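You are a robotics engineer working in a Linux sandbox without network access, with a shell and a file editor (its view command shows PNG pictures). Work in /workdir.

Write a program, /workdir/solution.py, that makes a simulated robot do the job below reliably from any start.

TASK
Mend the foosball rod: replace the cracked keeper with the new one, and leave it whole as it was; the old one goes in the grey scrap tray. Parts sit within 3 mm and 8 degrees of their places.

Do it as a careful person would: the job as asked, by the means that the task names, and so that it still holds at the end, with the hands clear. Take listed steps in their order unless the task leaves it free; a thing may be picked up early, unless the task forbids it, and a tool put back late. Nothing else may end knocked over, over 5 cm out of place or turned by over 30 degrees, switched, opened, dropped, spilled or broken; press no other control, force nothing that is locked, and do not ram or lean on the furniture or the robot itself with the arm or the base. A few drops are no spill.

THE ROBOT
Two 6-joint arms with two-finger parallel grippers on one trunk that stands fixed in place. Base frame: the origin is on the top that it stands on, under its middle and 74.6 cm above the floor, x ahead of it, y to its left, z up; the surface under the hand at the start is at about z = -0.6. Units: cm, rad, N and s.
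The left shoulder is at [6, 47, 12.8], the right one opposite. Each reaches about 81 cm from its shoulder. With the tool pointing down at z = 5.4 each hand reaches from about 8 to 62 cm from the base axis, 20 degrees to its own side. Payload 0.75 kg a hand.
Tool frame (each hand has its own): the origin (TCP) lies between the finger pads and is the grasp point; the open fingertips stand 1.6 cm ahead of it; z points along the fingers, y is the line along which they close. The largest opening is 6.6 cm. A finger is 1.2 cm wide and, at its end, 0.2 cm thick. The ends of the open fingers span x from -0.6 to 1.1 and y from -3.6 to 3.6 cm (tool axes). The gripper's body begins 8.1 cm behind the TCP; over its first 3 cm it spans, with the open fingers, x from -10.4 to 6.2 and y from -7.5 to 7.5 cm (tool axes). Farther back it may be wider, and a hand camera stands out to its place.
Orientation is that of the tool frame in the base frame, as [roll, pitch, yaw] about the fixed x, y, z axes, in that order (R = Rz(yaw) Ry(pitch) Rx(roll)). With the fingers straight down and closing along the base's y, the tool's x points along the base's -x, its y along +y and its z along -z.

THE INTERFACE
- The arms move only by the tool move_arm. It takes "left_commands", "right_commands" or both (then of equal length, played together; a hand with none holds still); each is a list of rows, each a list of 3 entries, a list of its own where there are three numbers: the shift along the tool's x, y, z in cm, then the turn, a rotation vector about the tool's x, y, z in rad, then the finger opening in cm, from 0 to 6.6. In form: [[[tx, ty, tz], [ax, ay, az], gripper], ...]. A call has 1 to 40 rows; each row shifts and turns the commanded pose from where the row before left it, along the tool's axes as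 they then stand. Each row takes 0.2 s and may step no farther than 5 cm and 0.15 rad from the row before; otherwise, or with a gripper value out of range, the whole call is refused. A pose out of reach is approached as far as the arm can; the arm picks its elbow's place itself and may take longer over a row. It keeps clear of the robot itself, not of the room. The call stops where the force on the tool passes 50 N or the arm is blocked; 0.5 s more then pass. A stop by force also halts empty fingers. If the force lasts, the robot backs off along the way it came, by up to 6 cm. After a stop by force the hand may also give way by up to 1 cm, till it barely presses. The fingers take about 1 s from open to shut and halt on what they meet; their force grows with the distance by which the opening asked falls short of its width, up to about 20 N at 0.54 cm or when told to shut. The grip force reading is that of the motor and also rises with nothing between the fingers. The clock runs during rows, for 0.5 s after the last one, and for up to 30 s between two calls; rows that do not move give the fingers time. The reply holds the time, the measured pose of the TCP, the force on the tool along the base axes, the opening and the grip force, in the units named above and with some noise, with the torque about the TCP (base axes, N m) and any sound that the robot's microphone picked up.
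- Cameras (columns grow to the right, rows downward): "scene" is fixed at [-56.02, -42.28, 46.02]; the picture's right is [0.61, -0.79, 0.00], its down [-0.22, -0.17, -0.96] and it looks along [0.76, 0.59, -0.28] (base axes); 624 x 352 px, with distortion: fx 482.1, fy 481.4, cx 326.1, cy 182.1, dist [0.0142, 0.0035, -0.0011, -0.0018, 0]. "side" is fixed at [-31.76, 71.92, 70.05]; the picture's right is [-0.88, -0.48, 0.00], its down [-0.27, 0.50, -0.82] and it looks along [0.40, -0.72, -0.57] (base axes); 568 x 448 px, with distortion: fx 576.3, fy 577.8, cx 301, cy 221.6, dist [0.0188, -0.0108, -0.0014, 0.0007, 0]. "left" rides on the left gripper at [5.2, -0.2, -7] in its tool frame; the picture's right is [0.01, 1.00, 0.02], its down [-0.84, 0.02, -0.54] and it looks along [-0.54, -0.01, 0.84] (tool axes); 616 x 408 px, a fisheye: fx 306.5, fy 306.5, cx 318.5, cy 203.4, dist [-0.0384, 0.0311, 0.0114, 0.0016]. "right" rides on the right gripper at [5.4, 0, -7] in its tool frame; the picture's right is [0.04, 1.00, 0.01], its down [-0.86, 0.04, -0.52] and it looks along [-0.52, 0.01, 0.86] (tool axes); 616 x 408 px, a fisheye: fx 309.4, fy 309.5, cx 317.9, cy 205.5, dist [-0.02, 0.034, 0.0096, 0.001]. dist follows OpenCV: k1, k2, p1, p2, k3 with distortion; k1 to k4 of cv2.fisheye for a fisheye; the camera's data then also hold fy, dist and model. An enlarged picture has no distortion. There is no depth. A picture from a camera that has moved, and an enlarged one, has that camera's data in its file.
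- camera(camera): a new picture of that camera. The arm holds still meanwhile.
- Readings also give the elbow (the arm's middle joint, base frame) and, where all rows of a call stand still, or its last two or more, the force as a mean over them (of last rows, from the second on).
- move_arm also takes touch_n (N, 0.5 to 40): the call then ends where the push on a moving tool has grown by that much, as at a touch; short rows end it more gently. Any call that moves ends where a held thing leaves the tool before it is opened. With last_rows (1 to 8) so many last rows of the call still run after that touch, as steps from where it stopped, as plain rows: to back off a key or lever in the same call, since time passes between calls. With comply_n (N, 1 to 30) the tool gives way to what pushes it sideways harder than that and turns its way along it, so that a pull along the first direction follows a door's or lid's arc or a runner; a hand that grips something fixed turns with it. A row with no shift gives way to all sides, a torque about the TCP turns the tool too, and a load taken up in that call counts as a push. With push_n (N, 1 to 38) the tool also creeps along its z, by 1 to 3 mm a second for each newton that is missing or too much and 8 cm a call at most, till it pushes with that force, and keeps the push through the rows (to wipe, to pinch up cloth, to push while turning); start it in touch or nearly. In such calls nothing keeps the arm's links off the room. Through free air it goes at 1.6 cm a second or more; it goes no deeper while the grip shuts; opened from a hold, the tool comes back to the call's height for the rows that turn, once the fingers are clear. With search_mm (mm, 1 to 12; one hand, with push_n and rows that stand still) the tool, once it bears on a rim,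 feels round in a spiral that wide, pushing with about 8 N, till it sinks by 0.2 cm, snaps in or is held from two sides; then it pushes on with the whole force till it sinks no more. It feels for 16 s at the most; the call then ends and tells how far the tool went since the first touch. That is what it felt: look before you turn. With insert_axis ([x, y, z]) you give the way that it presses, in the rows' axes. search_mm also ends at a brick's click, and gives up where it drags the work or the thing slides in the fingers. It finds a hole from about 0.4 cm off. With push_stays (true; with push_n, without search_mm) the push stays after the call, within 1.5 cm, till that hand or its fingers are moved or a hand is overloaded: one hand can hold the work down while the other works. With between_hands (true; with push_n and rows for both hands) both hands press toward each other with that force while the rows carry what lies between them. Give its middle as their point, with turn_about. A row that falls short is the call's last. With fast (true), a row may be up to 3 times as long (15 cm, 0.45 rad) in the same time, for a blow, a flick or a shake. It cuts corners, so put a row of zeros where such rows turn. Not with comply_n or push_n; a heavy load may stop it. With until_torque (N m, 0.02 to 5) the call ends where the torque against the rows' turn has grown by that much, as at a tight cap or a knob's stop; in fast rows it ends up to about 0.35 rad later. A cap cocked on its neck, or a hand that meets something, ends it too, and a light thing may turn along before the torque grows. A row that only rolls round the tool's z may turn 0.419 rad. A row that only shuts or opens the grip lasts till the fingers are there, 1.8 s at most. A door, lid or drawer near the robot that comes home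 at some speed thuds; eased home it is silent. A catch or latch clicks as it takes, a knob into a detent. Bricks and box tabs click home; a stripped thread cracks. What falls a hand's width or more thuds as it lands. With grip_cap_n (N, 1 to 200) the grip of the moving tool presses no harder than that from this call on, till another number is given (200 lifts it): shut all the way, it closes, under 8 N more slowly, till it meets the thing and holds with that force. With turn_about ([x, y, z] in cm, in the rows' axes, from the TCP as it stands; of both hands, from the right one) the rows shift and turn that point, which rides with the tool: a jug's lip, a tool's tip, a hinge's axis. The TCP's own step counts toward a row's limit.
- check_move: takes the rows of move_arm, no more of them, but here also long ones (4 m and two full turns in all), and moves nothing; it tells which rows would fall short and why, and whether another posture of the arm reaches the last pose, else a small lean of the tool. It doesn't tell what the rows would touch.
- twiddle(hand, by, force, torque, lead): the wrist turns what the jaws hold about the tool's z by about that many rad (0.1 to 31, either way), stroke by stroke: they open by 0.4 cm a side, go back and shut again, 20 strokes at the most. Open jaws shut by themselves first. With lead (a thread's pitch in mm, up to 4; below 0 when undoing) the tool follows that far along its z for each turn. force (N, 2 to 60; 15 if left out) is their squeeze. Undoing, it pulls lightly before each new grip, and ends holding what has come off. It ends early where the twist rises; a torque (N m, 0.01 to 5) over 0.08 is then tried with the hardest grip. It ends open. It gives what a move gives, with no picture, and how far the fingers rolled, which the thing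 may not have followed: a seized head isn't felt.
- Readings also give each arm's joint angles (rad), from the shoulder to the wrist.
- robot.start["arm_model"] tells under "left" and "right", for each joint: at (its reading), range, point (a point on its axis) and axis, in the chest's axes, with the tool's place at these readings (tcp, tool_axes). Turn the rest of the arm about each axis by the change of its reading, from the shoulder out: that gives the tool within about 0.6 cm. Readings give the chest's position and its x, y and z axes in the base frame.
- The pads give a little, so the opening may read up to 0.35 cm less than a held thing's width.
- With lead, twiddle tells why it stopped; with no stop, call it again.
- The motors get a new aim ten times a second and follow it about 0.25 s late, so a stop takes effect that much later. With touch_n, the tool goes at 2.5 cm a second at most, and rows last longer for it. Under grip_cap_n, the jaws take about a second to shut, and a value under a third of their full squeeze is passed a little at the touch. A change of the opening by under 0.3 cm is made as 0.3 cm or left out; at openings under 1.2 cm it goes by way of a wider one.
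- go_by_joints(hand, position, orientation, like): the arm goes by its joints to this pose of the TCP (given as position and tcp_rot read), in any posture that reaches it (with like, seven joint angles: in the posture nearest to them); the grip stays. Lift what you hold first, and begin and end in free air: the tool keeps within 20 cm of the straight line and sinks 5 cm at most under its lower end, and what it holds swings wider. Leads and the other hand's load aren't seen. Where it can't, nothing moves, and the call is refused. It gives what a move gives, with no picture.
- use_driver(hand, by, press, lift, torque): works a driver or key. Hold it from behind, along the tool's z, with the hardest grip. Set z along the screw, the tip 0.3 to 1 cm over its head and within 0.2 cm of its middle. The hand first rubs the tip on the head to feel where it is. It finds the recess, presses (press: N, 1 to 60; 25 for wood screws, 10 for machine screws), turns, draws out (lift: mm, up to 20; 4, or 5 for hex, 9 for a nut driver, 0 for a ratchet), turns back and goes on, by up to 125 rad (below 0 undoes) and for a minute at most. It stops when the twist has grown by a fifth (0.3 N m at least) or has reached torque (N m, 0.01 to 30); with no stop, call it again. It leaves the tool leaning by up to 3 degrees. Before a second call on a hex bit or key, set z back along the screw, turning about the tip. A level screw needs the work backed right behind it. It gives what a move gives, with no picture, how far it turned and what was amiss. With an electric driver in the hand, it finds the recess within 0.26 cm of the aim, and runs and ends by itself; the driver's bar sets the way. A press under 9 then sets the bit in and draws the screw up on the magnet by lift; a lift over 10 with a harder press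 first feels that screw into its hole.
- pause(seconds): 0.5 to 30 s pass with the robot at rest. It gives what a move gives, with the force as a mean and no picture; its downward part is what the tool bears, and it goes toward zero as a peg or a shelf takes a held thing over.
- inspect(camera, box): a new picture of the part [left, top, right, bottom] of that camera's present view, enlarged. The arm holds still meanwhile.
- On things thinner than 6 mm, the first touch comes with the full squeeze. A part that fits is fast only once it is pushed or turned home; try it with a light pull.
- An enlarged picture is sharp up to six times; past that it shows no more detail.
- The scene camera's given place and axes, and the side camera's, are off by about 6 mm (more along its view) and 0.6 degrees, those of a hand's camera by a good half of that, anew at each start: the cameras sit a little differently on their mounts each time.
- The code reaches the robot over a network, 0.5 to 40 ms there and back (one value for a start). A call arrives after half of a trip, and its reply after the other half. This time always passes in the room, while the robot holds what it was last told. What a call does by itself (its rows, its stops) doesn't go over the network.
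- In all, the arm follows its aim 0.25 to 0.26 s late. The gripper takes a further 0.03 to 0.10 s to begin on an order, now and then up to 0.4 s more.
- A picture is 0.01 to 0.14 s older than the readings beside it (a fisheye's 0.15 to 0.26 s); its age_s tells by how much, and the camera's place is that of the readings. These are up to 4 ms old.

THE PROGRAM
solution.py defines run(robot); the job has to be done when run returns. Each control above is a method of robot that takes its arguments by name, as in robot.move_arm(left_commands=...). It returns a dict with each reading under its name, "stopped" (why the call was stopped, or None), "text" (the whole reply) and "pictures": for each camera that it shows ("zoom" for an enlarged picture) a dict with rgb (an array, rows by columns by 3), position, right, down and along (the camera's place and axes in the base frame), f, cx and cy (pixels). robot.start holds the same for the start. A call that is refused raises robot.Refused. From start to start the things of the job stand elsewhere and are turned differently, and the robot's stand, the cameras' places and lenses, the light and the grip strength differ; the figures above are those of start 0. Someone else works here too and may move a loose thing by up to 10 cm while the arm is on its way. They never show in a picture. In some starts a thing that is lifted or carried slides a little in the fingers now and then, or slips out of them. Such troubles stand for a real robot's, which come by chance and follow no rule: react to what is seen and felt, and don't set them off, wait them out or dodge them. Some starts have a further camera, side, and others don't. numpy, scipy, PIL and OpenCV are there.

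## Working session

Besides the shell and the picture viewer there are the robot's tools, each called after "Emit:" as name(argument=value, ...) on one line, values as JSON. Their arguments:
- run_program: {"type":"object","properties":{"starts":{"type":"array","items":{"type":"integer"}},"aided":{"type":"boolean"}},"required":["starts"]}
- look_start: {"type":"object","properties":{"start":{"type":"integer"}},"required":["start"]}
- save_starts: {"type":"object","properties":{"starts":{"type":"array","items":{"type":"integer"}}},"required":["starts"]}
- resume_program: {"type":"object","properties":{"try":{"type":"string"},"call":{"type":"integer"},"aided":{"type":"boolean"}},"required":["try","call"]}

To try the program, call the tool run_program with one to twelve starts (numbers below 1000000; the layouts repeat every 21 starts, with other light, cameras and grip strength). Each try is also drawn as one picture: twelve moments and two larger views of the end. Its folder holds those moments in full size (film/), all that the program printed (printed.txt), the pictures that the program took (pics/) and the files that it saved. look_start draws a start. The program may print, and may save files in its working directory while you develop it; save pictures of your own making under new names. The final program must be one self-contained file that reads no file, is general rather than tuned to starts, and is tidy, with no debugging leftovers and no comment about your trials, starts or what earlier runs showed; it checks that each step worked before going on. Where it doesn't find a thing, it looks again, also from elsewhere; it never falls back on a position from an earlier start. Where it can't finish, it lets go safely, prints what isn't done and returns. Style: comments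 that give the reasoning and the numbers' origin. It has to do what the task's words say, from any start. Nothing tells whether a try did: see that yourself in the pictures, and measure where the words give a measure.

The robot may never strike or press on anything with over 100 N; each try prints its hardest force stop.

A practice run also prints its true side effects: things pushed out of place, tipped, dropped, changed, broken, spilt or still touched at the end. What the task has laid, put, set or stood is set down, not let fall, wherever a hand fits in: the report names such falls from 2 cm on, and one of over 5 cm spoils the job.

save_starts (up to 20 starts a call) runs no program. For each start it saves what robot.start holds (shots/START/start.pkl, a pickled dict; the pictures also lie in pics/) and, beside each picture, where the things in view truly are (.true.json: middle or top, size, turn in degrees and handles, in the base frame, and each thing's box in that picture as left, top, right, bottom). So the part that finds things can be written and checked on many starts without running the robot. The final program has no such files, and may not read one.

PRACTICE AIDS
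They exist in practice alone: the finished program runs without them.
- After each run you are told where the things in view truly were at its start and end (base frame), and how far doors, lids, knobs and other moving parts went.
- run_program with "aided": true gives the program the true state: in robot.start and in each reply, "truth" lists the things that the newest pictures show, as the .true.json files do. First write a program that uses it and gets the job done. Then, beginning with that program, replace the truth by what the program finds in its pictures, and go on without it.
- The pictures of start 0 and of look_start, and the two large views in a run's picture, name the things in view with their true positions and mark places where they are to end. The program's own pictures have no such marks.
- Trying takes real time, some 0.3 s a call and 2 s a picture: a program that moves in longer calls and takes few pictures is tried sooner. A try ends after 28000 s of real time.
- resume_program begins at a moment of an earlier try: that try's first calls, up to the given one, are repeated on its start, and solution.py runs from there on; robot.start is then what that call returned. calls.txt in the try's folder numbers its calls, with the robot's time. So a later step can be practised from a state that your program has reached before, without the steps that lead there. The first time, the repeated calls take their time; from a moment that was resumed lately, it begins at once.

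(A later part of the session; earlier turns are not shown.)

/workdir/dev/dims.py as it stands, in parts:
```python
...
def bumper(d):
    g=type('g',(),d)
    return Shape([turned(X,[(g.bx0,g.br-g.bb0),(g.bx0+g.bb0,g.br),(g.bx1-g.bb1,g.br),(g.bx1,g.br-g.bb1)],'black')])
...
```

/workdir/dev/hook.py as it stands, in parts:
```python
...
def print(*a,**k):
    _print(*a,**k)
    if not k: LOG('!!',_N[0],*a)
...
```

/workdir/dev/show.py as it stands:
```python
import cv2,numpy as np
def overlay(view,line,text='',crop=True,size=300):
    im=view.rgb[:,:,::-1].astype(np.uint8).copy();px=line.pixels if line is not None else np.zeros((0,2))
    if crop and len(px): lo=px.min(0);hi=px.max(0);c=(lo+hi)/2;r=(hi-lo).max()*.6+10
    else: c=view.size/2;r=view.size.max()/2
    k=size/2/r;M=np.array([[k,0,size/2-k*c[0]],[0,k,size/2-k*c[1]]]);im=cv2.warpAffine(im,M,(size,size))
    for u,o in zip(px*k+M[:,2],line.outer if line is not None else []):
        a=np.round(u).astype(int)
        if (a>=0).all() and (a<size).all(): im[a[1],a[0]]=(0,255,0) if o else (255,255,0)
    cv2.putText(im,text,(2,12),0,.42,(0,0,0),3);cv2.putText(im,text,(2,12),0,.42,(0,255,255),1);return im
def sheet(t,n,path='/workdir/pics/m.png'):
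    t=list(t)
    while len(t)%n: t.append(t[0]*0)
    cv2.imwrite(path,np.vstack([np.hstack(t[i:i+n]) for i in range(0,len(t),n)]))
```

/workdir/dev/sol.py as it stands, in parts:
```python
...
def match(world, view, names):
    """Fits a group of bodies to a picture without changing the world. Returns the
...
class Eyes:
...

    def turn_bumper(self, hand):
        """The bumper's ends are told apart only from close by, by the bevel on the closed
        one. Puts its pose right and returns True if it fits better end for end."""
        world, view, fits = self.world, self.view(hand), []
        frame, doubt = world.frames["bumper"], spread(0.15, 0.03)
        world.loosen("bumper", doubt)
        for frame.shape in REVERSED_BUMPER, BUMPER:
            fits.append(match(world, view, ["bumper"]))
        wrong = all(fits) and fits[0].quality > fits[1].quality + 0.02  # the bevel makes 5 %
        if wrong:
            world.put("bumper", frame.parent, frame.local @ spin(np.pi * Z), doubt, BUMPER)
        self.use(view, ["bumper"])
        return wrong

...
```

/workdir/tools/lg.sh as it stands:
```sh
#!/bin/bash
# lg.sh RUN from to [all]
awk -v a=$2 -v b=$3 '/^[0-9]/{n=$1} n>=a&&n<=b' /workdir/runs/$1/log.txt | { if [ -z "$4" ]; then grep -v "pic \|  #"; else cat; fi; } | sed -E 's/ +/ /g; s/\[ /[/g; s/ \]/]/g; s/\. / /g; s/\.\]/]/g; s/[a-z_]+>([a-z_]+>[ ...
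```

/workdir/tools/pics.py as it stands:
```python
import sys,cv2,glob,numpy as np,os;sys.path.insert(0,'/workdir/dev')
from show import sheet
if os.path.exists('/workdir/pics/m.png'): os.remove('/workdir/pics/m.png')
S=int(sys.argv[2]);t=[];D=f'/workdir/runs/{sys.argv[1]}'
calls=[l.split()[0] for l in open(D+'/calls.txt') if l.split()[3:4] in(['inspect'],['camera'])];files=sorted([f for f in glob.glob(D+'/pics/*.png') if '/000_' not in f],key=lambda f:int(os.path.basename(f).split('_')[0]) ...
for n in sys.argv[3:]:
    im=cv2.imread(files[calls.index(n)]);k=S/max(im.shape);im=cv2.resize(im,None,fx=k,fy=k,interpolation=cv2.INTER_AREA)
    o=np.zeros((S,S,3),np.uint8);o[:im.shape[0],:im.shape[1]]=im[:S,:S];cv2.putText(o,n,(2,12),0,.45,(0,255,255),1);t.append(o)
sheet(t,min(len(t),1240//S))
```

Emit:
run_program(starts=[27,0,2,3,4,7,8,9,12,13,14,15], aided=true)

```text
start 27: the program ran to its end; ended at 875 s after 739 calls; force stops 0; side effects: none; picture: runs/027_start27/film.png
truly, at the start (base frame, cm): new keeper middle [26.3, -10.4, 6.3], turned -112.0 degrees; yellow lock pin middle [17.0, -1.4, 9.8], turned -92.0 degrees; black end bumper middle [17.5, -14.0, 9.8], turned 88.0 degrees; cracked keeper middle [18.0, -1.4, 7.7], turned -92.0 degrees; grey scrap tray top [2.9, 17.1, 0.1], turned -103.0 degrees; leaflet middle [45.3, 5.5, 13.0], turned -88.0 degrees; grey scrap tray middle [2.9, 17.1, 1.4], turned -103.0 degrees; figure holder middle [1.8, -15.4, 1.5], turned -148.0 degrees
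truly, at the end (base frame, cm): new keeper middle [17.9, -1.4, 7.7], turned -92.0 degrees; yellow lock pin middle [17.1, -1.4, 9.8], turned -93.0 degrees; black end bumper middle [17.5, -14.0, 9.8], turned -2.0 degrees; cracked keeper middle [2.8, 16.2, 1.9], turned 89.0 degrees; grey scrap tray top [2.9, 17.1, 0.1], turned -103.0 degrees; figure holder middle [1.5, -15.2, 1.5], turned -146.0 degrees; grey scrap tray middle [2.9, 17.1, 1.4], turned -103.0 degrees; leaflet middle [45.3, 5.5, 13.0], turned -88.0 degrees
SCENARIO [('drop', 'bumper', 2, 0.8)]
DROPPED bumper [17.  0.  4.]
Setback: the bumper slipped out of the fingers.
Setback: the bumper lies the other way round.
Setback: the bumper doesn't go in.
Setback: the bumper doesn't go in.
Setback: the bumper needs a better grip.
Setback: the bumper lies the other way round.
The rod is mended.

start 0: the program ran to its end; ended at 529 s after 370 calls; force stops 0; side effects: none; picture: runs/027_start0/film.png
truly, at the start (base frame, cm): new keeper middle [22.3, -9.3, 6.0], turned -18.0 degrees; yellow lock pin middle [13.7, -2.6, 9.4], turned -103.0 degrees; black end bumper middle [11.8, -15.0, 9.4], turned 77.0 degrees; cracked keeper middle [14.6, -2.8, 7.3], turned -103.0 degrees; grey scrap tray top [3.7, 17.8, -0.2], turned -105.0 degrees; leaflet middle [44.0, -6.5, 12.7], turned -98.0 degrees; grey scrap tray middle [3.7, 17.8, 1.1], turned -105.0 degrees; figure holder middle [-0.2, -15.1, 1.1], turned -61.0 degrees
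truly, at the end (base frame, cm): new keeper middle [14.6, -2.8, 7.3], turned 77.0 degrees; yellow lock pin middle [13.7, -2.6, 9.4], turned -103.0 degrees; black end bumper middle [11.8, -15.0, 9.4], turned 167.0 degrees; cracked keeper middle [2.2, 16.8, 1.6], turned -109.0 degrees; grey scrap tray top [3.7, 17.5, -0.2], turned -105.0 degrees; figure holder middle [-0.2, -15.1, 1.1], turned -61.0 degrees; grey scrap tray middle [3.7, 17.5, 1.1], turned -105.0 degrees; leaflet middle [44.0, -6.5, 12.7], turned -98.0 degrees
SCENARIO [('noside',), ('flip', 'fetch')]
Setback: the lock pin isn't home.
FLIPPED
Setback: the bumper lies the other way round.
The rod is mended.

start 2: the program ran to its end; ended at 475 s after 345 calls; force stops 0; side effects: none; picture: runs/027_start2/film.png
truly, at the start (base frame, cm): new keeper middle [13.2, -19.6, 5.8], turned 48.0 degrees; yellow lock pin middle [18.5, 0.1, 9.3], turned -92.0 degrees; black end bumper middle [19.0, -12.5, 9.3], turned 88.0 degrees; cracked keeper middle [19.4, 0.1, 7.2], turned -92.0 degrees; grey scrap tray top [5.2, 18.3, -0.3], turned -89.0 degrees; leaflet middle [40.5, 7.0, 12.6], turned -111.0 degrees; figure holder middle [7.4, -11.6, 1.0], turned -96.0 degrees; grey scrap tray middle [5.2, 18.3, 0.9], turned -89.0 degrees
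truly, at the end (base frame, cm): new keeper middle [19.4, 0.1, 7.2], turned 88.0 degrees; yellow lock pin middle [18.5, 0.1, 9.3], turned -93.0 degrees; black end bumper middle [19.0, -12.5, 9.3], turned 178.0 degrees; cracked keeper middle [5.4, 17.2, 1.5], turned -88.0 degrees; grey scrap tray top [5.2, 18.3, -0.3], turned -89.0 degrees; figure holder middle [7.4, -11.6, 1.0], turned -96.0 degrees; grey scrap tray middle [5.2, 18.3, 0.9], turned -89.0 degrees; leaflet middle [40.5, 7.0, 12.6], turned -111.0 degrees
SCENARIO [('noside',), ('flip', 'thread')]
FLIPPED
The rod is mended.

start 3: the program ran to its end; ended at 656 s after 436 calls; force stops 0; side effects: none; picture: runs/027_start3/film.png
truly, at the start (base frame, cm): new keeper middle [17.3, -14.1, 6.5], turned 101.0 degrees; yellow lock pin middle [13.6, 0.1, 9.9], turned -100.0 degrees; black end bumper middle [12.4, -12.4, 9.9], turned 80.0 degrees; cracked keeper middle [14.6, 0.0, 7.8], turned -100.0 degrees; grey scrap tray top [0.8, 19.6, 0.4], turned -96.0 degrees; leaflet middle [37.3, -9.9, 13.2], turned -93.0 degrees; grey scrap tray middle [0.8, 19.6, 1.8], turned -96.0 degrees; figure holder middle [-1.7, -10.6, 1.6], turned -108.0 degrees
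truly, at the end (base frame, cm): new keeper middle [14.6, -0.1, 7.8], turned 78.0 degrees; yellow lock pin middle [13.7, 0.1, 9.9], turned -100.0 degrees; black end bumper middle [12.4, -12.4, 9.9], turned 170.0 degrees; cracked keeper middle [0.5, 18.2, 2.2], turned -74.0 degrees; grey scrap tray top [0.9, 19.3, 0.4], turned -97.0 degrees; leaflet middle [37.3, -9.9, 13.2], turned -93.0 degrees; figure holder middle [-1.7, -10.6, 1.6], turned -108.0 degrees; grey scrap tray middle [0.9, 19.3, 1.8], turned -97.0 degrees
SCENARIO [('noside',)]
Setback: the new keeper isn't home.
Setback: the lock pin isn't home.
The rod is mended.

start 4: the program ran to its end; ended at 549 s after 391 calls; force stops 0; side effects: none; picture: runs/027_start4/film.png
truly, at the start (base frame, cm): new keeper middle [23.7, -7.5, 5.9], turned -54.0 degrees; yellow lock pin middle [19.6, -1.0, 9.4], turned -94.0 degrees; black end bumper middle [19.7, -13.6, 9.4], turned 86.0 degrees; cracked keeper middle [20.6, -1.1, 7.3], turned -94.0 degrees; grey scrap tray top [9.0, 17.2, -0.2], turned -95.0 degrees; leaflet middle [41.2, 8.8, 12.6], turned -95.0 degrees; figure holder middle [13.2, -11.0, 1.1], turned -53.0 degrees; grey scrap tray middle [9.0, 17.2, 1.2], turned -95.0 degrees
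truly, at the end (base frame, cm): new keeper middle [20.6, -1.1, 7.3], turned -94.0 degrees; yellow lock pin middle [19.7, -1.0, 9.4], turned -93.0 degrees; black end bumper middle [19.7, -13.6, 9.4], turned 176.0 degrees; cracked keeper middle [9.4, 16.6, 1.6], turned 107.0 degrees; grey scrap tray top [9.0, 18.1, -0.2], turned -95.0 degrees; figure holder middle [13.2, -11.0, 1.1], turned -53.0 degrees; grey scrap tray middle [9.0, 18.1, 1.2], turned -95.0 degrees; leaflet middle [41.2, 8.8, 12.6], turned -95.0 degrees
SCENARIO [('noside',)]
Setback: the bumper doesn't show where it was.
Setback: the bumper lies the other way round.
The rod is mended.

start 7: the program ran to its end; ended at 464 s after 346 calls; force stops 0; side effects: none; picture: runs/027_start7/film.png
truly, at the start (base frame, cm): new keeper middle [5.3, -19.8, 5.7], turned -25.0 degrees; yellow lock pin middle [14.8, 0.3, 9.1], turned -94.0 degrees; black end bumper middle [14.9, -12.3, 9.1], turned 86.0 degrees; cracked keeper middle [15.8, 0.2, 7.0], turned -94.0 degrees; grey scrap tray top [2.0, 19.5, -0.5], turned -90.0 degrees; leaflet middle [39.7, -2.9, 12.4], turned -82.0 degrees; grey scrap tray middle [2.0, 19.5, 0.8], turned -90.0 degrees; figure holder middle [2.0, -9.8, 0.8], turned -94.0 degrees
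truly, at the end (base frame, cm): new keeper middle [15.8, 0.2, 7.0], turned -94.0 degrees; yellow lock pin middle [14.8, 0.3, 9.1], turned -94.0 degrees; black end bumper middle [14.9, -12.3, 9.1], turned -4.0 degrees; cracked keeper middle [2.0, 18.9, 1.3], turned 90.0 degrees; grey scrap tray top [2.0, 19.4, -0.5], turned -90.0 degrees; figure holder middle [2.0, -9.8, 0.8], turned -94.0 degrees; grey scrap tray middle [2.0, 19.4, 0.8], turned -90.0 degrees; leaflet middle [39.7, -2.9, 12.4], turned -82.0 degrees
SCENARIO [('noside',)]
The rod is mended.

start 8: the program ran to its end; ended at 470 s after 340 calls; force stops 0; side effects: none; picture: runs/027_start8/film.png
truly, at the start (base frame, cm): new keeper middle [-0.3, -19.8, 6.2], turned 76.0 degrees; yellow lock pin middle [10.0, -0.9, 9.6], turned -104.0 degrees; black end bumper middle [7.8, -13.3, 9.6], turned 76.0 degrees; cracked keeper middle [10.9, -1.1, 7.5], turned -104.0 degrees; grey scrap tray top [-0.4, 20.3, 0.0], turned -94.0 degrees; leaflet middle [32.0, -9.0, 12.9], turned -88.0 degrees; grey scrap tray middle [-0.4, 20.3, 1.5], turned -94.0 degrees
truly, at the end (base frame, cm): new keeper middle [10.9, -1.1, 7.5], turned 76.0 degrees; yellow lock pin middle [10.0, -0.9, 9.6], turned -105.0 degrees; black end bumper middle [7.8, -13.3, 9.6], turned 166.0 degrees; cracked keeper middle [0.1, 19.6, 1.8], turned 110.0 degrees; grey scrap tray top [-0.4, 20.3, 0.0], turned -94.0 degrees; leaflet middle [32.0, -9.0, 12.9], turned -88.0 degrees; grey scrap tray middle [-0.4, 20.3, 1.5], turned -94.0 degrees; figure holder middle [-8.8, -12.1, 1.3], turned -126.0 degrees
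SCENARIO [('noside',)]
The rod is mended.

start 9: the program ran to its end; ended at 513 s after 439 calls; force stops 0; side effects: none; picture: runs/027_start9/film.png
truly, at the start (base frame, cm): new keeper middle [9.5, -0.3, 5.6], turned -7.0 degrees; yellow lock pin middle [17.5, -1.8, 9.1], turned -98.0 degrees; black end bumper middle [16.7, -14.4, 9.1], turned 82.0 degrees; cracked keeper middle [18.4, -2.0, 6.9], turned -98.0 degrees; grey scrap tray top [3.4, 17.1, -0.5], turned -99.0 degrees; leaflet middle [41.7, -9.2, 12.3], turned -80.0 degrees; figure holder middle [5.8, -14.4, 0.8], turned -70.0 degrees; grey scrap tray middle [3.4, 17.1, 0.9], turned -99.0 degrees
truly, at the end (base frame, cm): new keeper middle [18.4, -2.0, 6.9], turned 82.0 degrees; yellow lock pin middle [17.5, -1.9, 9.0], turned -97.0 degrees; black end bumper middle [16.7, -14.4, 9.1], turned -8.0 degrees; cracked keeper middle [3.1, 16.1, 1.3], turned 80.0 degrees; grey scrap tray top [3.4, 17.1, -0.5], turned -99.0 degrees; figure holder middle [5.8, -14.4, 0.8], turned -70.0 degrees; grey scrap tray middle [3.4, 17.1, 0.9], turned -99.0 degrees; leaflet middle [41.7, -9.2, 12.3], turned -80.0 degrees
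SCENARIO [('noside',)]
Setback: the bumper doesn't show where it was.
Setback: the bumper can't be taken where it lies.
The rod is mended.

start 12: the program ran to its end; ended at 474 s after 358 calls; force stops 0; side effects: none; picture: runs/027_start12/film.png
truly, at the start (base frame, cm): new keeper middle [11.9, -20.7, 5.7], turned -77.0 degrees; yellow lock pin middle [8.4, -2.2, 9.2], turned -104.0 degrees; black end bumper middle [6.2, -14.6, 9.2], turned 76.0 degrees; cracked keeper middle [9.4, -2.4, 7.1], turned -104.0 degrees; grey scrap tray top [0.2, 17.8, -0.4], turned -97.0 degrees; leaflet middle [36.4, -11.6, 12.5], turned -111.0 degrees; figure holder middle [-0.3, -12.1, 0.9], turned 64.0 degrees; grey scrap tray middle [0.2, 17.8, 1.1], turned -97.0 degrees
truly, at the end (base frame, cm): new keeper middle [9.3, -2.4, 7.1], turned -104.0 degrees; yellow lock pin middle [8.4, -2.2, 9.2], turned -105.0 degrees; black end bumper middle [6.2, -14.6, 9.2], turned 166.0 degrees; cracked keeper middle [-1.2, 16.6, 1.4], turned 70.0 degrees; grey scrap tray top [0.2, 17.8, -0.4], turned -97.0 degrees; leaflet middle [36.4, -11.6, 12.5], turned -111.0 degrees; figure holder middle [-0.3, -12.1, 0.9], turned 64.0 degrees; grey scrap tray middle [0.2, 17.8, 1.1], turned -97.0 degrees
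SCENARIO [('noside',)]
The rod is mended.

start 13: the program ran to its end; ended at 462 s after 333 calls; force stops 0; side effects: none; picture: runs/027_start13/film.png
truly, at the start (base frame, cm): new keeper middle [22.0, -4.3, 6.0], turned -19.0 degrees; yellow lock pin middle [11.8, -1.3, 9.4], turned -99.0 degrees; black end bumper middle [10.9, -13.9, 9.4], turned 81.0 degrees; cracked keeper middle [12.8, -1.5, 7.3], turned -99.0 degrees; grey scrap tray top [0.1, 18.4, -0.1], turned -95.0 degrees; leaflet middle [40.6, -11.0, 12.7], turned -103.0 degrees; grey scrap tray middle [0.1, 18.4, 1.3], turned -95.0 degrees; figure holder middle [-4.8, -11.8, 1.1], turned -101.0 degrees
truly, at the end (base frame, cm): new keeper middle [12.8, -1.5, 7.3], turned -98.0 degrees; yellow lock pin middle [11.8, -1.3, 9.4], turned -98.0 degrees; black end bumper middle [10.9, -13.9, 9.4], turned -9.0 degrees; cracked keeper middle [0.7, 17.8, 1.7], turned 109.0 degrees; grey scrap tray top [0.1, 18.4, -0.1], turned -95.0 degrees; leaflet middle [40.6, -11.0, 12.7], turned -103.0 degrees; figure holder middle [-4.8, -11.8, 1.1], turned -101.0 degrees; grey scrap tray middle [0.1, 18.4, 1.3], turned -95.0 degrees
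SCENARIO [('noside',)]
The rod is mended.

start 14: the program ran to its end; ended at 472 s after 345 calls; force stops 0; side effects: none; picture: runs/027_start14/film.png
truly, at the start (base frame, cm): new keeper middle [22.5, -13.7, 6.3], turned -59.0 degrees; yellow lock pin middle [16.5, -1.5, 9.8], turned -94.0 degrees; black end bumper middle [16.7, -14.1, 9.8], turned 86.0 degrees; cracked keeper middle [17.5, -1.6, 7.7], turned -94.0 degrees; grey scrap tray top [2.4, 18.6, 0.2], turned -105.0 degrees; leaflet middle [43.6, 4.6, 13.1], turned -85.0 degrees; figure holder middle [7.3, -11.4, 1.5], turned -104.0 degrees; grey scrap tray middle [2.4, 18.6, 1.6], turned -105.0 degrees
truly, at the end (base frame, cm): new keeper middle [17.5, -1.5, 7.7], turned -94.0 degrees; yellow lock pin middle [16.5, -1.5, 9.8], turned -93.0 degrees; black end bumper middle [16.7, -14.1, 9.8], turned 176.0 degrees; cracked keeper middle [2.1, 17.7, 2.0], turned 71.0 degrees; grey scrap tray top [2.4, 18.5, 0.2], turned -105.0 degrees; figure holder middle [7.3, -11.4, 1.5], turned -104.0 degrees; grey scrap tray middle [2.4, 18.5, 1.6], turned -105.0 degrees; leaflet middle [43.6, 4.6, 13.1], turned -85.0 degrees
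SCENARIO [('noside',)]
The rod is mended.

start 15: the program ran to its end; ended at 507 s after 367 calls; force stops 0; side effects: none; picture: runs/027_start15/film.png
truly, at the start (base frame, cm): new keeper middle [26.6, -12.2, 5.8], turned 6.0 degrees; yellow lock pin middle [18.0, -1.4, 9.3], turned -94.0 degrees; black end bumper middle [18.2, -14.0, 9.3], turned 86.0 degrees; cracked keeper middle [19.0, -1.5, 7.2], turned -94.0 degrees; leaflet middle [50.1, 7.6, 12.5], turned -88.0 degrees; figure holder middle [6.1, -18.2, 1.0], turned -109.0 degrees; grey scrap tray middle [4.9, 17.3, 0.9], turned -93.0 degrees
truly, at the end (base frame, cm): new keeper middle [18.9, -1.5, 7.2], turned 87.0 degrees; yellow lock pin middle [17.9, -1.5, 9.3], turned -93.0 degrees; black end bumper middle [18.2, -14.0, 9.3], turned 176.0 degrees; cracked keeper middle [5.0, 16.9, 1.4], turned 76.0 degrees; grey scrap tray top [4.9, 17.3, -0.4], turned -93.0 degrees; figure holder middle [6.1, -18.2, 1.0], turned -109.0 degrees; grey scrap tray middle [4.9, 17.3, 0.9], turned -93.0 degrees; leaflet middle [50.1, 7.6, 12.5], turned -88.0 degrees
SCENARIO [('noside',)]
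The rod is mended.
```

```bash
cd /workdir && grep -n '^!!' runs/027_start{27,9,4,3}/log.txt | cut -d/ -f2- ; W=130 tools/lg.sh 027_start27 350 420 | awk 'NR<75'
```

```text
027_start27/log.txt:1:!! 0 SCENARIO [('drop', 'bumper', 2, 0.8)]
027_start27/log.txt:809:!! 364 DROPPED bumper [17.  0.  4.]
027_start27/log.txt:812:!! 365 Setback: the bumper slipped out of the fingers.
027_start27/log.txt:877:!! 391 Setback: the bumper lies the other way round.
027_start27/log.txt:1141:!! 519 Setback: the bumper doesn't go in.
027_start27/log.txt:1360:!! 631 Setback: the bumper doesn't go in.
027_start27/log.txt:1392:!! 650 Setback: the bumper needs a better grip.
027_start27/log.txt:1420:!! 664 Setback: the bumper lies the other way round.
027_start27/log.txt:1598:!! 739 The rod is mended.
027_start9/log.txt:1:!! 0 SCENARIO [('noside',)]
027_start9/log.txt:660:!! 301 Setback: the bumper doesn't show where it was.
027_start9/log.txt:702:!! 327 Setback: the bumper can't be taken where it lies.
027_start9/log.txt:920:!! 439 The rod is mended.
027_start4/log.txt:1:!! 0 SCENARIO [('noside',)]
027_start4/log.txt:681:!! 311 Setback: the bumper doesn't show where it was.
027_start4/log.txt:702:!! 321 Setback: the bumper lies the other way round.
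027_start4/log.txt:852:!! 391 The rod is mended.
027_start3/log.txt:1:!! 0 SCENARIO [('noside',)]
027_start3/log.txt:650:!! 279 Setback: the new keeper isn't home.
027_start3/log.txt:777:!! 347 Setback: the lock pin isn't home.
027_start3/log.txt:954:!! 436 The rod is mended.
 => stayed bumper [9.28 -6.19 -8.37 -0.99 -0.83 -0.04]
 => stayed bumper [9.28 -6.19 -8.37 -0.9 -0.67 0.15]
353 t451 r fetch>take>settle 9 p [20.93 -6.22 -4.34] F [-1 1 4] g 4.79 0.1
 => stayed bumper [9.27 -6.2 -8.34 -0.8 0.19 0.16]
355 t454 r fetch>take>settle 9 p [21.51 -6.13 -7.99] F [-1 -0 4] g 4.79 0.1
 => stayed bumper [9.27 -6.18 -8.36 -0.49 0.1 0.15]
357 t456 r fetch>take>grip 5 p [21.51 -6.12 -7.99] F [-1 -1 3] g 3.08 25.2
 => check_hold bumper [9.26 -6.15 -8.39 -0.16 0.08 0.27] hand [0.25 -0 0.46] x [0.99 0 0.17]
359 t458 r fetch>lift 9 p [21.77 -6.11 -5.12] F [0 -1 -6] g 3.08 25.6
 => check_hold bumper [9.54 -6.12 -5.54 0.23 -0.38 0.28] hand [0.25 -0 0.46] x [0.99 0 0.17]
362 t462 r thread>carry>travel 16 p [16.61 0.25 4.38] F [7 -2 -1] g 3.08 24.4
363 t464 r thread>carry>travel>grip 5 p [16.53 0.2 4.4] F [6 -2 -1] g 4.08 0.1 heard: thud
364 t466 r thread>carry>travel>grip 5 p [16.52 0.16 4.4] F [6 -2 -1] g 0.0 15.8
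!! 364 DROPPED bumper [17 0 4]
365 t468 r thread>carry>travel 7 p [15.4 -0.03 3.52] F [7 -2 -1] g 0.0 15.6
 => check_hold bumper [3.16 -0.04 3.1 -0.16 0 0.29] hand [0.25 -0 0.46] x [0.99 0 0.17]
!! 365 Setback: the bumper slipped out of the fingers.
366 t470 r recover>relax 7 p [15.39 -0.06 3.52] F [6 -1 -1] g 0.0 15.0
367 t472 r let_go>grip 5 p [15.32 -0.11 3.56] F [5 -1 -1] g 3.49 0.0
368 t475 r recover>let_go 14 p [14.07 -0.09 10.22] F [6 -2 -4] g 3.49 0.2
 => let_go bumper [3.15 -0.07 3.1 -0.16 0.01 0.29]
375 t479 r retire>travel 11 p [24.56 -1.23 14.51] F [-6 2 4] g 3.49 0.1
 => find bumper [2.59 -0.65 -8.19 0.19 46.28 -172.68]
 => stayed bumper [2.5 -0.61 -8.45 0.02 126.42 -126.68]
385 t483 r fetch>take>grip 5 p [24.59 -1.18 14.44] F [-6 2 4] g 4.8 0.0
386 t487 r fetch>take>travel 17 p [17.19 -0.57 -1.08] F [-1 0 4] g 4.8 0.1
 => stayed bumper [2.5 -0.61 -8.45 0.01 126.27 -126.58]
 => stayed bumper [2.5 -0.62 -8.44 -0.22 126.12 -126.35]
!! 391 Setback: the bumper lies the other way round.
392 t490 r recover>relax 7 p [17.18 -0.57 -1.09] F [1 -1 2] g 4.8 0.0
393 t492 r recover 11 p [19.37 -0.57 4.21] F [-1 -0 -6] g 4.8 0.1
394 t495 r retire>travel 12 p [24.24 -1.13 14.39] F [-0 0 -5] g 4.8 0.1
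 => stayed bumper [2.67 -0.64 -8.4 -0.14 -0.51 0.89]
398 t498 r fetch>take>grip 5 p [24.24 -1.13 14.41] F [-0 -1 -5] g 4.8 0.0
399 t502 r fetch>take>travel 17 p [17.44 -0.72 -1.23] F [-1 -0 4] g 4.8 0.1
 => stayed bumper [2.67 -0.64 -8.4 -0.09 -0.53 1.09]
 => stayed bumper [2.67 -0.65 -8.4 0.02 -0.52 1.26]
405 t505 r fetch>take>settle 9 p [16.49 -0.48 -4.61] F [-1 2 5] g 4.8 0.0
 => stayed bumper [2.68 -0.65 -8.39 0.24 -0.46 1.26]
407 t507 r fetch>take>settle 9 p [15.27 -0.72 -7.82] F [-0 1 4] g 4.8 0.0
 => stayed bumper [2.69 -0.65 -8.37 0.47 -0.36 1.14]
409 t509 r fetch>take>grip 5 p [15.27 -0.72 -7.87] F [0 1 5] g 3.06 24.6
 => check_hold bumper [2.69 -0.73 -8.36 0.76 -0.25 1.34] hand [0.15 -0.01 0.47] x [0.94 -0 -0.34]
411 t512 r fetch>lift 9 p [15.26 -0.72 -5.14] F [1 1 -7] g 3.06 24.5
 => check_hold bumper [2.5 -0.71 -5.58 -0.51 152.95 -86.43] hand [-0.05 -0.02 0.47] x [-0.92 0.02 0.38]
414 t519 r thread>carry>travel 33 p [16.34 0.33 3.62] F [7 -3 -3] g 3.06 25.1
415 t526 r thread>carry>travel 32 p [15.57 0.27 3.35] F [8 -3 -1] g 3.04 25.1
 => check_hold bumper [3.29 -0.05 2.95 -0.71 0.85 -0.53] hand [-0.08 -0.02 0.53] x [-0.91 0.03 0.41]
419 t529 r put_on>thread 8 p [15.37 0.38 0.52] F [-2 1 3] g 3.04 24.9
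 => check_hold bumper [3.16 0.12 0.1 0.36 1.36 -1.11] hand [-0.13 -0.01 0.56] x [-0.9 0.02 0.43]
```

```bash
cd /workdir && W=130 tools/lg.sh 027_start27 412 412 all;  W=130 tools/lg.sh 027_start27 391 391 all; W=130 tools/lg.sh 027_start27 404 404 all; W=130 tools/lg.sh 027_start27 664 664 all; grep -h -A2 turn_bumper runs/027*/log.txt | grep -o "turn_bumper\|take>\|thread>\|bumper[0-9]\+" | tr '\n' ' ' | sed 's/turn_bumper//g; s/bumper//g'
```

```text
412 pic right thread>turn_bumper
 #430 ri bumper81 c84 n 106 d [-0.19 0.02 0.06] [0.4 -2.3 0.9] s 0.15
 #431 ri bumper76 c84 n 100 d [-0.01 -0 -0] [0.1 0 -0] s 0.15
 #432 ri bumper81 c84 n 105 d [0.18 -0.02 0.06] [-0 2.2 0.9] s 0.15
391 pic right fetch>take>turn_bumper
 #406 ri bumper93 c97 n 120 d [-0.18 -0 -0.02] [-0.1 -0.6 0.1] s 0.15
 #407 ri bumper89 c94 n 114 d [-0.06 0 0.08] [-0 0.2 0.1] s 0.15
 #408 ri bumper94 c97 n 119 d [0.18 0 -0.02] [0.1 0.6 0.1] s 0.15
!! 391 Setback: the bumper lies the other way round.
404 pic right fetch>take>turn_bumper
 #421 ri bumper87 c90 n 115 d [-0.13 -0.01 0.1] [-0 -0.7 -0.2] s 0.15
 #422 ri bumper94 c96 n 117 d [0 0 0] [0.2 0 -0] s 0.15
 #423 ri bumper94 c96 n 117 d [0 0 0] [0.2 0 -0] s 0.15
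664 pic right fetch>take>turn_bumper
 #592 ri bumper94 c95 n 111 d [-0.16 -0 0] [-0.1 -1.9 0] s 0.16
 #593 ri bumper88 c92 n 127 d [-0.03 0 -0.07] [0.1 -0.4 -0] s 0.16
 #594 ri bumper94 c95 n 111 d [0.16 0 0] [0 1.9 0] s 0.16
!! 664 Setback: the bumper lies the other way round.
take>  96 86 take>  85 98 thread>  81 87 take>  92 97 thread>  75 80 take>  89 96 thread>  79 85 take>  90 96 thread>  79 85 take>  86 97 thread>  62 81 take>  91 98 thread>  76 71 take>  84 96 thread>  77 83 take>  93 89 take>  87 94 thread>  81 76 thread>  84 82 thread>  86 84 take>  94 88 take>  83 96 thread>  87 89 take>  84 94 thread>  61 87 take>  88 98 take>  98 89 take>  88 97 thread>  64 79 take>  93 96 thread>  75 81 take>  94 98 thread>  70 77 take>  89 97 take>  87 97 thread>  72 79 
```

```bash
cd /workdir && W=130 tools/lg.sh 027_start27 519 560 | awk 'NR<45'
```

```text
 => check_hold bumper [2.34 0.87 -0.29 0.13 1.26 -1.41] hand [-0.27 0 0.68] x [-0.78 0.04 0.62]
!! 519 Setback: the bumper doesn't go in.
520 t636 r recover>relax 7 p [14.34 1.11 0.08] F [21 -5 -1] g 3.04 25.3
 => check_hold bumper [2.34 0.87 -0.28 0.14 0.71 -1.56] hand [-0.26 -0 0.67] x [-0.78 0.03 0.62]
523 t641 r thread>carry>travel 17 p [14.51 0.02 3.54] F [9 -2 -1] g 3.04 24.9
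 => check_hold bumper [2.51 0.02 3.17 1.17 1.69 -0.13] hand [-0.26 0 0.66] x [-0.79 0.04 0.62]
527 t644 r put_on>thread 9 p [15.02 -0.05 0.46] F [-2 0 3] g 3.04 25.0
 => check_hold bumper [3.04 -0.05 0.06 0.18 1.53 -0.43] hand [-0.24 0 0.64] x [-0.78 0.02 0.63]
529 t645 r put_on>thread 6 p [14.98 0.07 0.26] F [10 -2 -1] g 3.04 25.5
 => check_hold bumper [3.01 0.06 -0.1 -0.11 -0.13 -0.76] hand [-0.25 -0 0.64] x [-0.77 0.01 0.63]
531 t647 r put_on>thread 6 p [14.7 0.07 0.3] F [9 -2 -1] g 3.04 25.0
 => check_hold bumper [2.71 0.07 -0.07 -0.13 -0.21 -0.35] hand [-0.25 -0.01 0.64] x [-0.78 0.01 0.63]
533 t649 r put_on>thread 6 p [14.33 0.01 0.44] F [10 -2 -1] g 3.04 24.9
 => check_hold bumper [2.34 -0.04 0.06 0.42 0.22 0.14] hand [-0.25 -0.01 0.63] x [-0.78 0.01 0.63]
537 t651 r put_on>thread 6 p [14.32 -0.01 0.46] F [15 -3 -0] g 3.04 25.4
 => check_hold bumper [2.33 -0.02 0.09 0.08 -0.77 -0.04] hand [-0.25 -0.01 0.63] x [-0.77 0 0.63]
539 t653 r put_on>thread 6 p [14.29 0.01 0.37] F [34 -7 2] g 3.04 24.6
 => check_hold bumper [2.33 -0 -0.01 -0.94 0.62 0.36] hand [-0.26 -0.02 0.64] x [-0.75 0.01 0.66]
541 t655 r thread>press>slide>relax 7 p [14.29 0.02 0.37] F [28 -5 -0] g 3.04 24.9
 => check_hold bumper [2.33 -0 -0.01 -1.01 0.64 0.49] hand [-0.26 -0.02 0.64] x [-0.75 0.01 0.66]
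543 t657 r thread>slide 5 p [14.29 0.01 0.37] F [3 0 2] g 3.04 24.7
544 t659 r thread>slide 9 p [14.29 0.02 0.36] F [1 -0 1] g 3.04 24.8
545 t661 r thread>slide 9 p [14.28 0.05 0.32] F [-5 1 1] g 3.04 25.0
546 t664 r thread>slide 9 p [14.33 0.22 0.26] F [-7 1 -1] g 3.04 25.1
547 t666 r thread>slide 9 p [14.54 0.53 0.21] F [-8 2 -1] g 3.04 24.9
548 t668 r thread>slide>relax 7 p [14.28 0.51 0.22] F [17 -3 -4] g 3.04 25.2
 => check_hold bumper [2.34 0.51 -0.13 -0.01 1.58 -0.05] hand [-0.26 -0.01 0.65] x [-0.75 0.02 0.66]
552 t670 r put_on>thread 7 p [14.31 0.02 0.23] F [-10 3 -1] g 3.04 25.2
 => check_hold bumper [2.39 0.05 -0.13 1.14 1.14 0.07] hand [-0.27 -0.01 0.65] x [-0.75 0.02 0.66]
554 t672 r put_on>thread 6 p [14.73 -0.11 0.23] F [-9 2 -2] g 3.04 24.7
 => check_hold bumper [2.84 -0.1 -0.14 -0.08 0.34 0.14] hand [-0.27 -0.01 0.65] x [-0.75 0.02 0.66]
556 t674 r put_on>thread 6 p [14.66 -0.03 0.52] F [10 -3 -1] g 3.04 25.0
 => check_hold bumper [2.74 -0.03 0.15 -0.23 0.2 -0.24] hand [-0.26 -0.01 0.65] x [-0.75 0.02 0.66]
558 t676 r put_on>thread 6 p [14.28 0.11 0.4] F [11 -2 -1] g 3.04 25.0
```

```bash
cd /workdir && W=130 tools/lg.sh 027_start9 283 372 | awk 'NR<50'; W=130 tools/lg.sh 027_start4 295 322
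```

```text
295 t412 l fetch>take>find>viewpoints>grip 5 p [-34.08 -0.6 15.05] F [4 5 3] g 6.56 0.0
 => find bumper [-23.26 -22.9 -8.59 -0.04 0.2 178.57]
!! 301 Setback: the bumper doesn't show where it was.
302 t415 r recover>relax 7 p [23.85 0.03 2.15] F [-1 1 -3] g 4.75 0.1
303 t418 r recover 12 p [24.76 0.22 8.05] F [-2 1 -4] g 4.75 0.0
304 t421 r retire>travel 10 p [24.49 0.63 15.01] F [5 -1 -5] g 4.75 0.1
 => stayed bumper [-23.25 -22.9 -8.59 -0.04 0.2 178.57]
319 t425 l fetch>locate>find>viewpoints>grip 5 p [-34.08 -0.6 15.04] F [5 5 3] g 6.56 0.1
 => find bumper [-23.26 -22.89 -8.56 -0.19 0.14 178.73]
!! 327 Setback: the bumper can't be taken where it lies.
328 t430 r recover>relax 7 p [24.59 0.61 15.08] F [5 -1 -5] g 4.75 0.1
 => stayed bumper [-23.26 -22.89 -8.56 -0.19 0.14 178.73]
343 t434 l fetch>locate>find>viewpoints>grip 5 p [-34.08 -0.59 15.04] F [4 5 3] g 6.56 0.1
356 t438 r fetch>locate>find>viewpoints>grip 5 p [24.59 0.61 15.08] F [2 -1 -2] g 6.56 0.1
369 t444 l fetch>locate>find>viewpoints>retire>travel 15 p [-27.76 -16.07 14.95] F [5 1 2] g 6.56 0.0
370 t446 l fetch>locate>find>viewpoints>grip 5 p [-27.76 -16.07 14.95] F [5 1 1] g 6.56 0.0
 => stayed bumper [9.47 0.21 -8.4 -0.54 -0.75 -0.68]
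296 t418 r fetch>take>grip 5 p [25.26 -1.6 15] F [-5 1 1] g 4.76 0.1
297 t424 r fetch>take>travel 28 p [23.18 -0.36 6.38] F [-0 1 4] g 4.76 0.1
298 t430 r fetch>take>travel 27 p [23.39 0.33 -0.96] F [-0 0 3] g 4.76 0.0
 => stayed bumper [9.47 0.21 -8.4 -0.25 -0.63 -0.47]
 => stayed bumper [9.46 0.21 -8.39 -0.18 -0.64 -0.36]
303 t433 r fetch>take>settle 9 p [22.84 0.19 -4.54] F [-0 1 4] g 4.76 0.1
 => stayed bumper [9.46 0.22 -8.35 -0.06 -0.71 -0.37]
305 t436 r fetch>take 12 p [24.04 0.1 2.27] F [-1 -0 -6] g 4.76 0.0
 => find bumper [10.92 -9.69 -8.47 0.28 -0.58 26.6]
!! 311 Setback: the bumper doesn't show where it was.
312 t439 r recover>relax 7 p [24.03 0.11 2.31] F [-3 1 -2] g 4.76 0.1
313 t442 r recover 12 p [24.98 0.23 8.26] F [-1 -0 -5] g 4.76 0.0
314 t448 r retire>travel 29 p [23.61 0.26 11.31] F [-1 1 -5] g 4.76 0.1
315 t454 r retire>travel 28 p [24.92 -1.56 14.67] F [-0 -0 -5] g 4.76 0.1
 => stayed bumper [10.95 -9.72 -8.46 0.08 0.19 26.28]
317 t456 r fetch>take>grip 5 p [24.93 -1.57 14.68] F [-0 -0 -5] g 4.76 0.1
318 t461 r fetch>take>travel 20 p [20.95 -10.82 -1.25] F [-1 0 4] g 4.76 0.0
 => stayed bumper [10.82 -9.63 -8.43 0.1 -0.09 26.34]
 => stayed bumper [10.83 -9.63 -8.42 0.18 -0.37 26.32]
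!! 321 Setback: the bumper lies the other way round.
322 t463 r recover>relax 7 p [20.95 -10.93 -1.35] F [0 0 1] g 4.76 0.1
```

```bash
cd /workdir && W=110 tools/lg.sh 027_start9 274 301 all | grep -v "stand\|pin" | awk 'NR<70'; W=130 tools/lg.sh 027_start9 370 392 | head -8
```

```text
274 t398 r fetch>take>grip 5 p [24.55 0.79 15.34] F [2 -1 -2] g 4.75 0.2
275 t402 r fetch>take>travel 17 p [23 -0.32 -0.83] F [0 -1 4] g 4.75 0.1
276 pic right fetch>take>stayed
 #280 ri bumper95 c94 n 127 d [-0.04 0.01 -0.01] [-0.1 0.1 0.3] s 0.3
277 pic scene fetch>take>stayed
 #281 sc bumper93 c94 n 84 d [0.02 -0 -0] [-0.1 -0 -0.2] s 0.06
 => stayed bumper [9.45 -0.19 -8.44 -0.18 -0.34 -0.15]
278 pic right fetch>take>stayed
 #283 ri bumper96 c94 n 127 d [-0.01 0 -0.01] [-0.1 0 0.2] s 0.3
 => stayed bumper [9.44 -0.19 -8.44 -0.32 -0.32 0.02]
279 pic right fetch>take>turn_bumper
 #284 ri bumper89 c89 n 107 d [-0.07 -0.01 0.16] [0.5 -0.4 -0.1] s 0.15
 #285 ri bumper97 c95 n 127 d [-0.01 0 -0.01] [-0.3 0.1 -0] s 0.15
 #286 ri bumper97 c95 n 127 d [-0.01 0 -0.01] [-0.3 0.1 -0] s 0.15
280 t405 r fetch>take>settle 9 p [22.52 -0.01 -4.53] F [-1 -1 5] g 4.75 0.1
281 pic right fetch>take>stayed
 #288 ri bumper11 c1 n 126 d [0.01 0.34 0] [-0.1 0 -0.3] s 0.3
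 => stayed bumper [9.44 -0.19 -8.45 -0.6 -0.24 0.02]
282 t408 r fetch>take 13 p [23.83 0.02 2.15] F [-1 -0 -6] g 4.75 0.0
283 pic right fetch>take>find>find
284 pic right fetch>take>find>find
 #290 ri bumper36 c35 n 85 d [-0.02 0.41 -0.04] [-0 -0.1 -5.2] s 1.0
285 pic right fetch>take>find>find
 #291 ri bumper88 c3 n 29 d [2.9 -0.72 0.03] [0 0.1 1.2] s 1.0
286 pic right fetch>take>find>find
 #292 ri bumper32 c75 n 47 d [-1.91 0.49 0.16] [-0 0 2.6] s 1.0
287 pic right fetch>take>find>find
 #293 ri bumper27 c10 n 54 d [0.28 -0.06 -0.02] [-0 0.1 11] s 1.0
288 pic right fetch>take>find>find
 #294 ri bumper38 c13 n 56 d [-0 -0.25 -0.67] [2.3 0.6 -0.3] s 1.0
289 pic scene fetch>take>find>find
290 pic scene fetch>take>find>find
291 pic scene fetch>take>find>find
292 pic scene fetch>take>find>find
293 pic scene fetch>take>find>find
294 pic scene fetch>take>find>find
295 t412 l fetch>take>find>viewpoints>grip 5 p [-34.08 -0.6 15.05] F [4 5 3] g 6.56 0.0
296 pic left fetch>take>find>find
297 pic left fetch>take>find>find
 #297 le bumper86 c80 n 28 d [-0.3 -1.58 -0.17] [-0 0.5 -6.3] s 1.0
298 pic left fetch>take>find>find
 #298 le bumper75 c68 n 74 d [-0.86 0.32 -0.19] [0.1 0 -1.4] s 1.0
299 pic left fetch>take>find>find
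 #299 le bumper52 c74 n 42 d [1.77 0.22 0.11] [0 -0.1 0.4] s 1.0
300 pic left fetch>take>find>find
301 pic left fetch>take>find>find
 => find bumper [-23.26 -22.9 -8.59 -0.04 0.2 178.57]
!! 301 Setback: the bumper doesn't show where it was.
370 t446 l fetch>locate>find>viewpoints>grip 5 p [-27.76 -16.07 14.95] F [5 1 1] g 6.56 0.0
 => find bumper [17.77 0.15 -8.6 0.1 -0.48 8.19]
377 t449 r fetch>take>grip 5 p [24.59 0.61 15.07] F [2 -1 -2] g 4.75 0.1
378 t453 r fetch>take>travel 18 p [27.39 -0.28 -1.43] F [-0 1 4] g 4.75 0.1
 => stayed bumper [17.3 -0.04 -8.42 0.09 -0.26 8.4]
 => stayed bumper [17.3 -0.04 -8.41 0.08 -0.15 8.42]
383 t456 r fetch>take>settle 9 p [28.42 -0.23 -4.67] F [-1 -1 4] g 4.75 0.1
 => stayed bumper [17.28 -0.03 -8.38 0.24 0.27 8.44]
```

```bash
cd /workdir && python3 tools/pics.py 027_start9 300 283 289 296 297 307 357 371 372
```

```text
(no output)
```

View /workdir/pics/m.png

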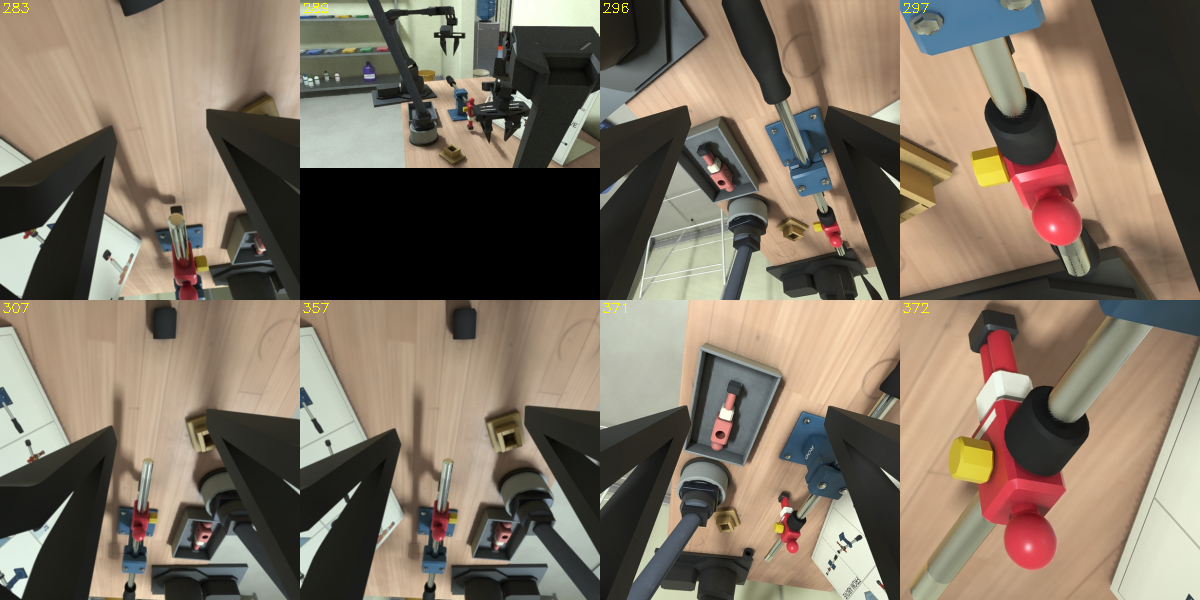

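```bash
cd /workdir && export OMP_NUM_THREADS=1; W=110 tools/lg.sh 027_start9 307 312 all; W=110 tools/lg.sh 027_start9 357 362 all; python3 tools/pics.py 027_start9 200 298 308 309 310 311 312 358 359 360 361 362
```

```text
307 pic right fetch>locate>find>find
 #302 ri stand84 new92 pin91 c68 n 149 d [-0.01 -0 -0.01] [-0 0 -0] s 0.11
308 pic right fetch>locate>find>find
 #303 ri bumper0 c96 n 48 d [0.11 2.31 -0.25] [0 -0 1] s 1.01
309 pic right fetch>locate>find>find
 #304 ri bumper59 c78 n 46 d [-0.26 0.07 -0.01] [-0 -0.2 -11.3] s 1.01
310 pic right fetch>locate>find>find
 #305 ri bumper46 c69 n 156 d [-0.18 0.01 -0.41] [0.1 0.7 -1.7] s 1.01
311 pic right fetch>locate>find>find
 #306 ri bumper32 c45 n 78 d [-0.54 0.45 0.06] [0 0.6 10.3] s 1.0
312 pic right fetch>locate>find>find
 #307 ri bumper2 c94 n 43 d [2.86 -1.06 -0.11] [-0 -0 15.9] s 1.01
357 pic right fetch>locate>find>find
 #327 ri stand77 new96 pin97 c71 n 145 d [0 0.01 0.01] [-0 0 -0] s 0.1
358 pic right fetch>locate>find>find
 #328 ri bumper7 c96 n 46 d [-0.34 2.59 -0.24] [0 -0.1 -14.7] s 1.0
359 pic right fetch>locate>find>find
 #329 ri bumper47 c68 n 155 d [-0.18 0.01 -0.43] [0.1 0.9 -1.7] s 1.0
360 pic right fetch>locate>find>find
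 #330 ri bumper61 c78 n 43 d [0.34 0.18 -0] [0 0 8.5] s 1.0
361 pic right fetch>locate>find>find
 #331 ri bumper28 c64 n 89 d [-0.26 -0.54 0.04] [0 0.5 -11.9] s 1.0
362 pic right fetch>locate>find>find
 #332 ri bumper0 c93 n 61 d [3.43 -0.94 -0.13] [-0 -0 12.8] s 1.0
```

View /workdir/pics/m.png

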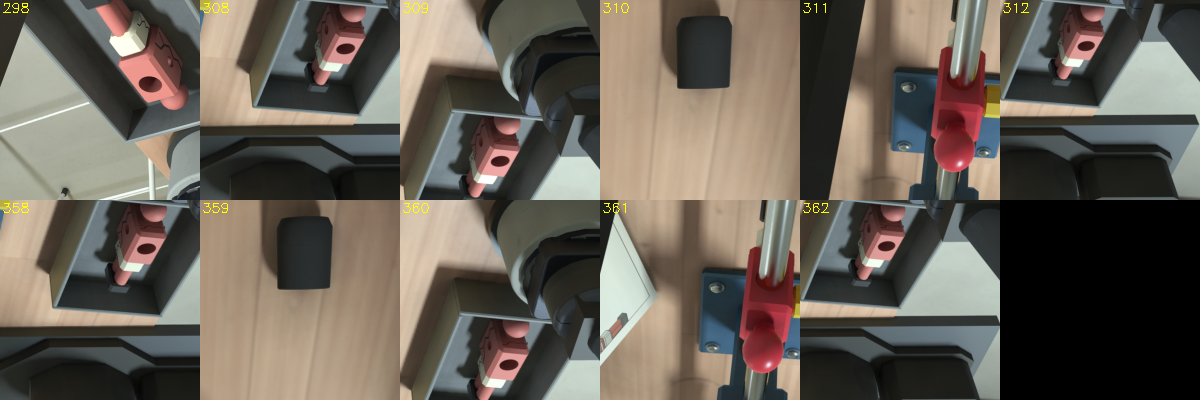

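```bash
cd /workdir && cat > /tmp/s.py <<'E'
import glob,re,numpy as np,collections
S=collections.defaultdict(list)
for f in glob.glob('/workdir/runs/0[12]*/log.txt'):
    if int(f.split('/')[3][:3])<18: continue
    cur=''
    for l in open(f):
        if ' pic ' in l: cur=l
        m=re.match(r'\s+#\d+ (\w\w) bumper(\d+) c(\d+)',l)
        if m and int(m[2])>70:
            if cur.strip().endswith('stayed'): S['stayed '+m[1]].append(int(m[3]))
            if cur.strip().endswith('find'): S['find'].append((f.split('/')[3][4:],m[1],int(m[2]),int(m[3])))
for k,v in S.items(): print(k,v if k=='find' else (len(v),np.percentile(v,[0,1,5,25,50])))
E
python3 /tmp/s.py
```

```text
stayed ri (681, array([66., 70., 84., 93., 96.]))
stayed sc (359, array([48.  , 56.54, 74.  , 91.  , 94.  ]))
stayed si (380, array([67., 80., 84., 92., 95.]))
find [('start153', 'ri', 94, 88), ('start153', 'le', 89, 80), ('start153', 'sc', 71, 51), ('start107', 'si', 100, 85), ('start28', 'sc', 92, 73), ('start28', 'sc', 92, 76), ('start27', 'ri', 90, 89), ('start26', 'ri', 96, 92), ('start202', 'ri', 97, 96), ('start29', 'ri', 88, 92), ('start146', 'ri', 94, 79), ('start146', 'ri', 71, 4), ('start4', 'ri', 86, 91), ('start9', 'ri', 88, 3), ('start9', 'le', 86, 80), ('start9', 'le', 75, 68), ('start9', 'le', 86, 79), ('start9', 'le', 78, 65), ('start9', 'le', 100, 96), ('start9', 'le', 85, 93), ('start147', 'si', 98, 92), ('start27', 'ri', 75, 95), ('start27', 'ri', 88, 75), ('start27', 'sc', 91, 88), ('start25', 'sc', 97, 98)]
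stayed le (1, array([75., 75., 75., 75., 75.]))
```

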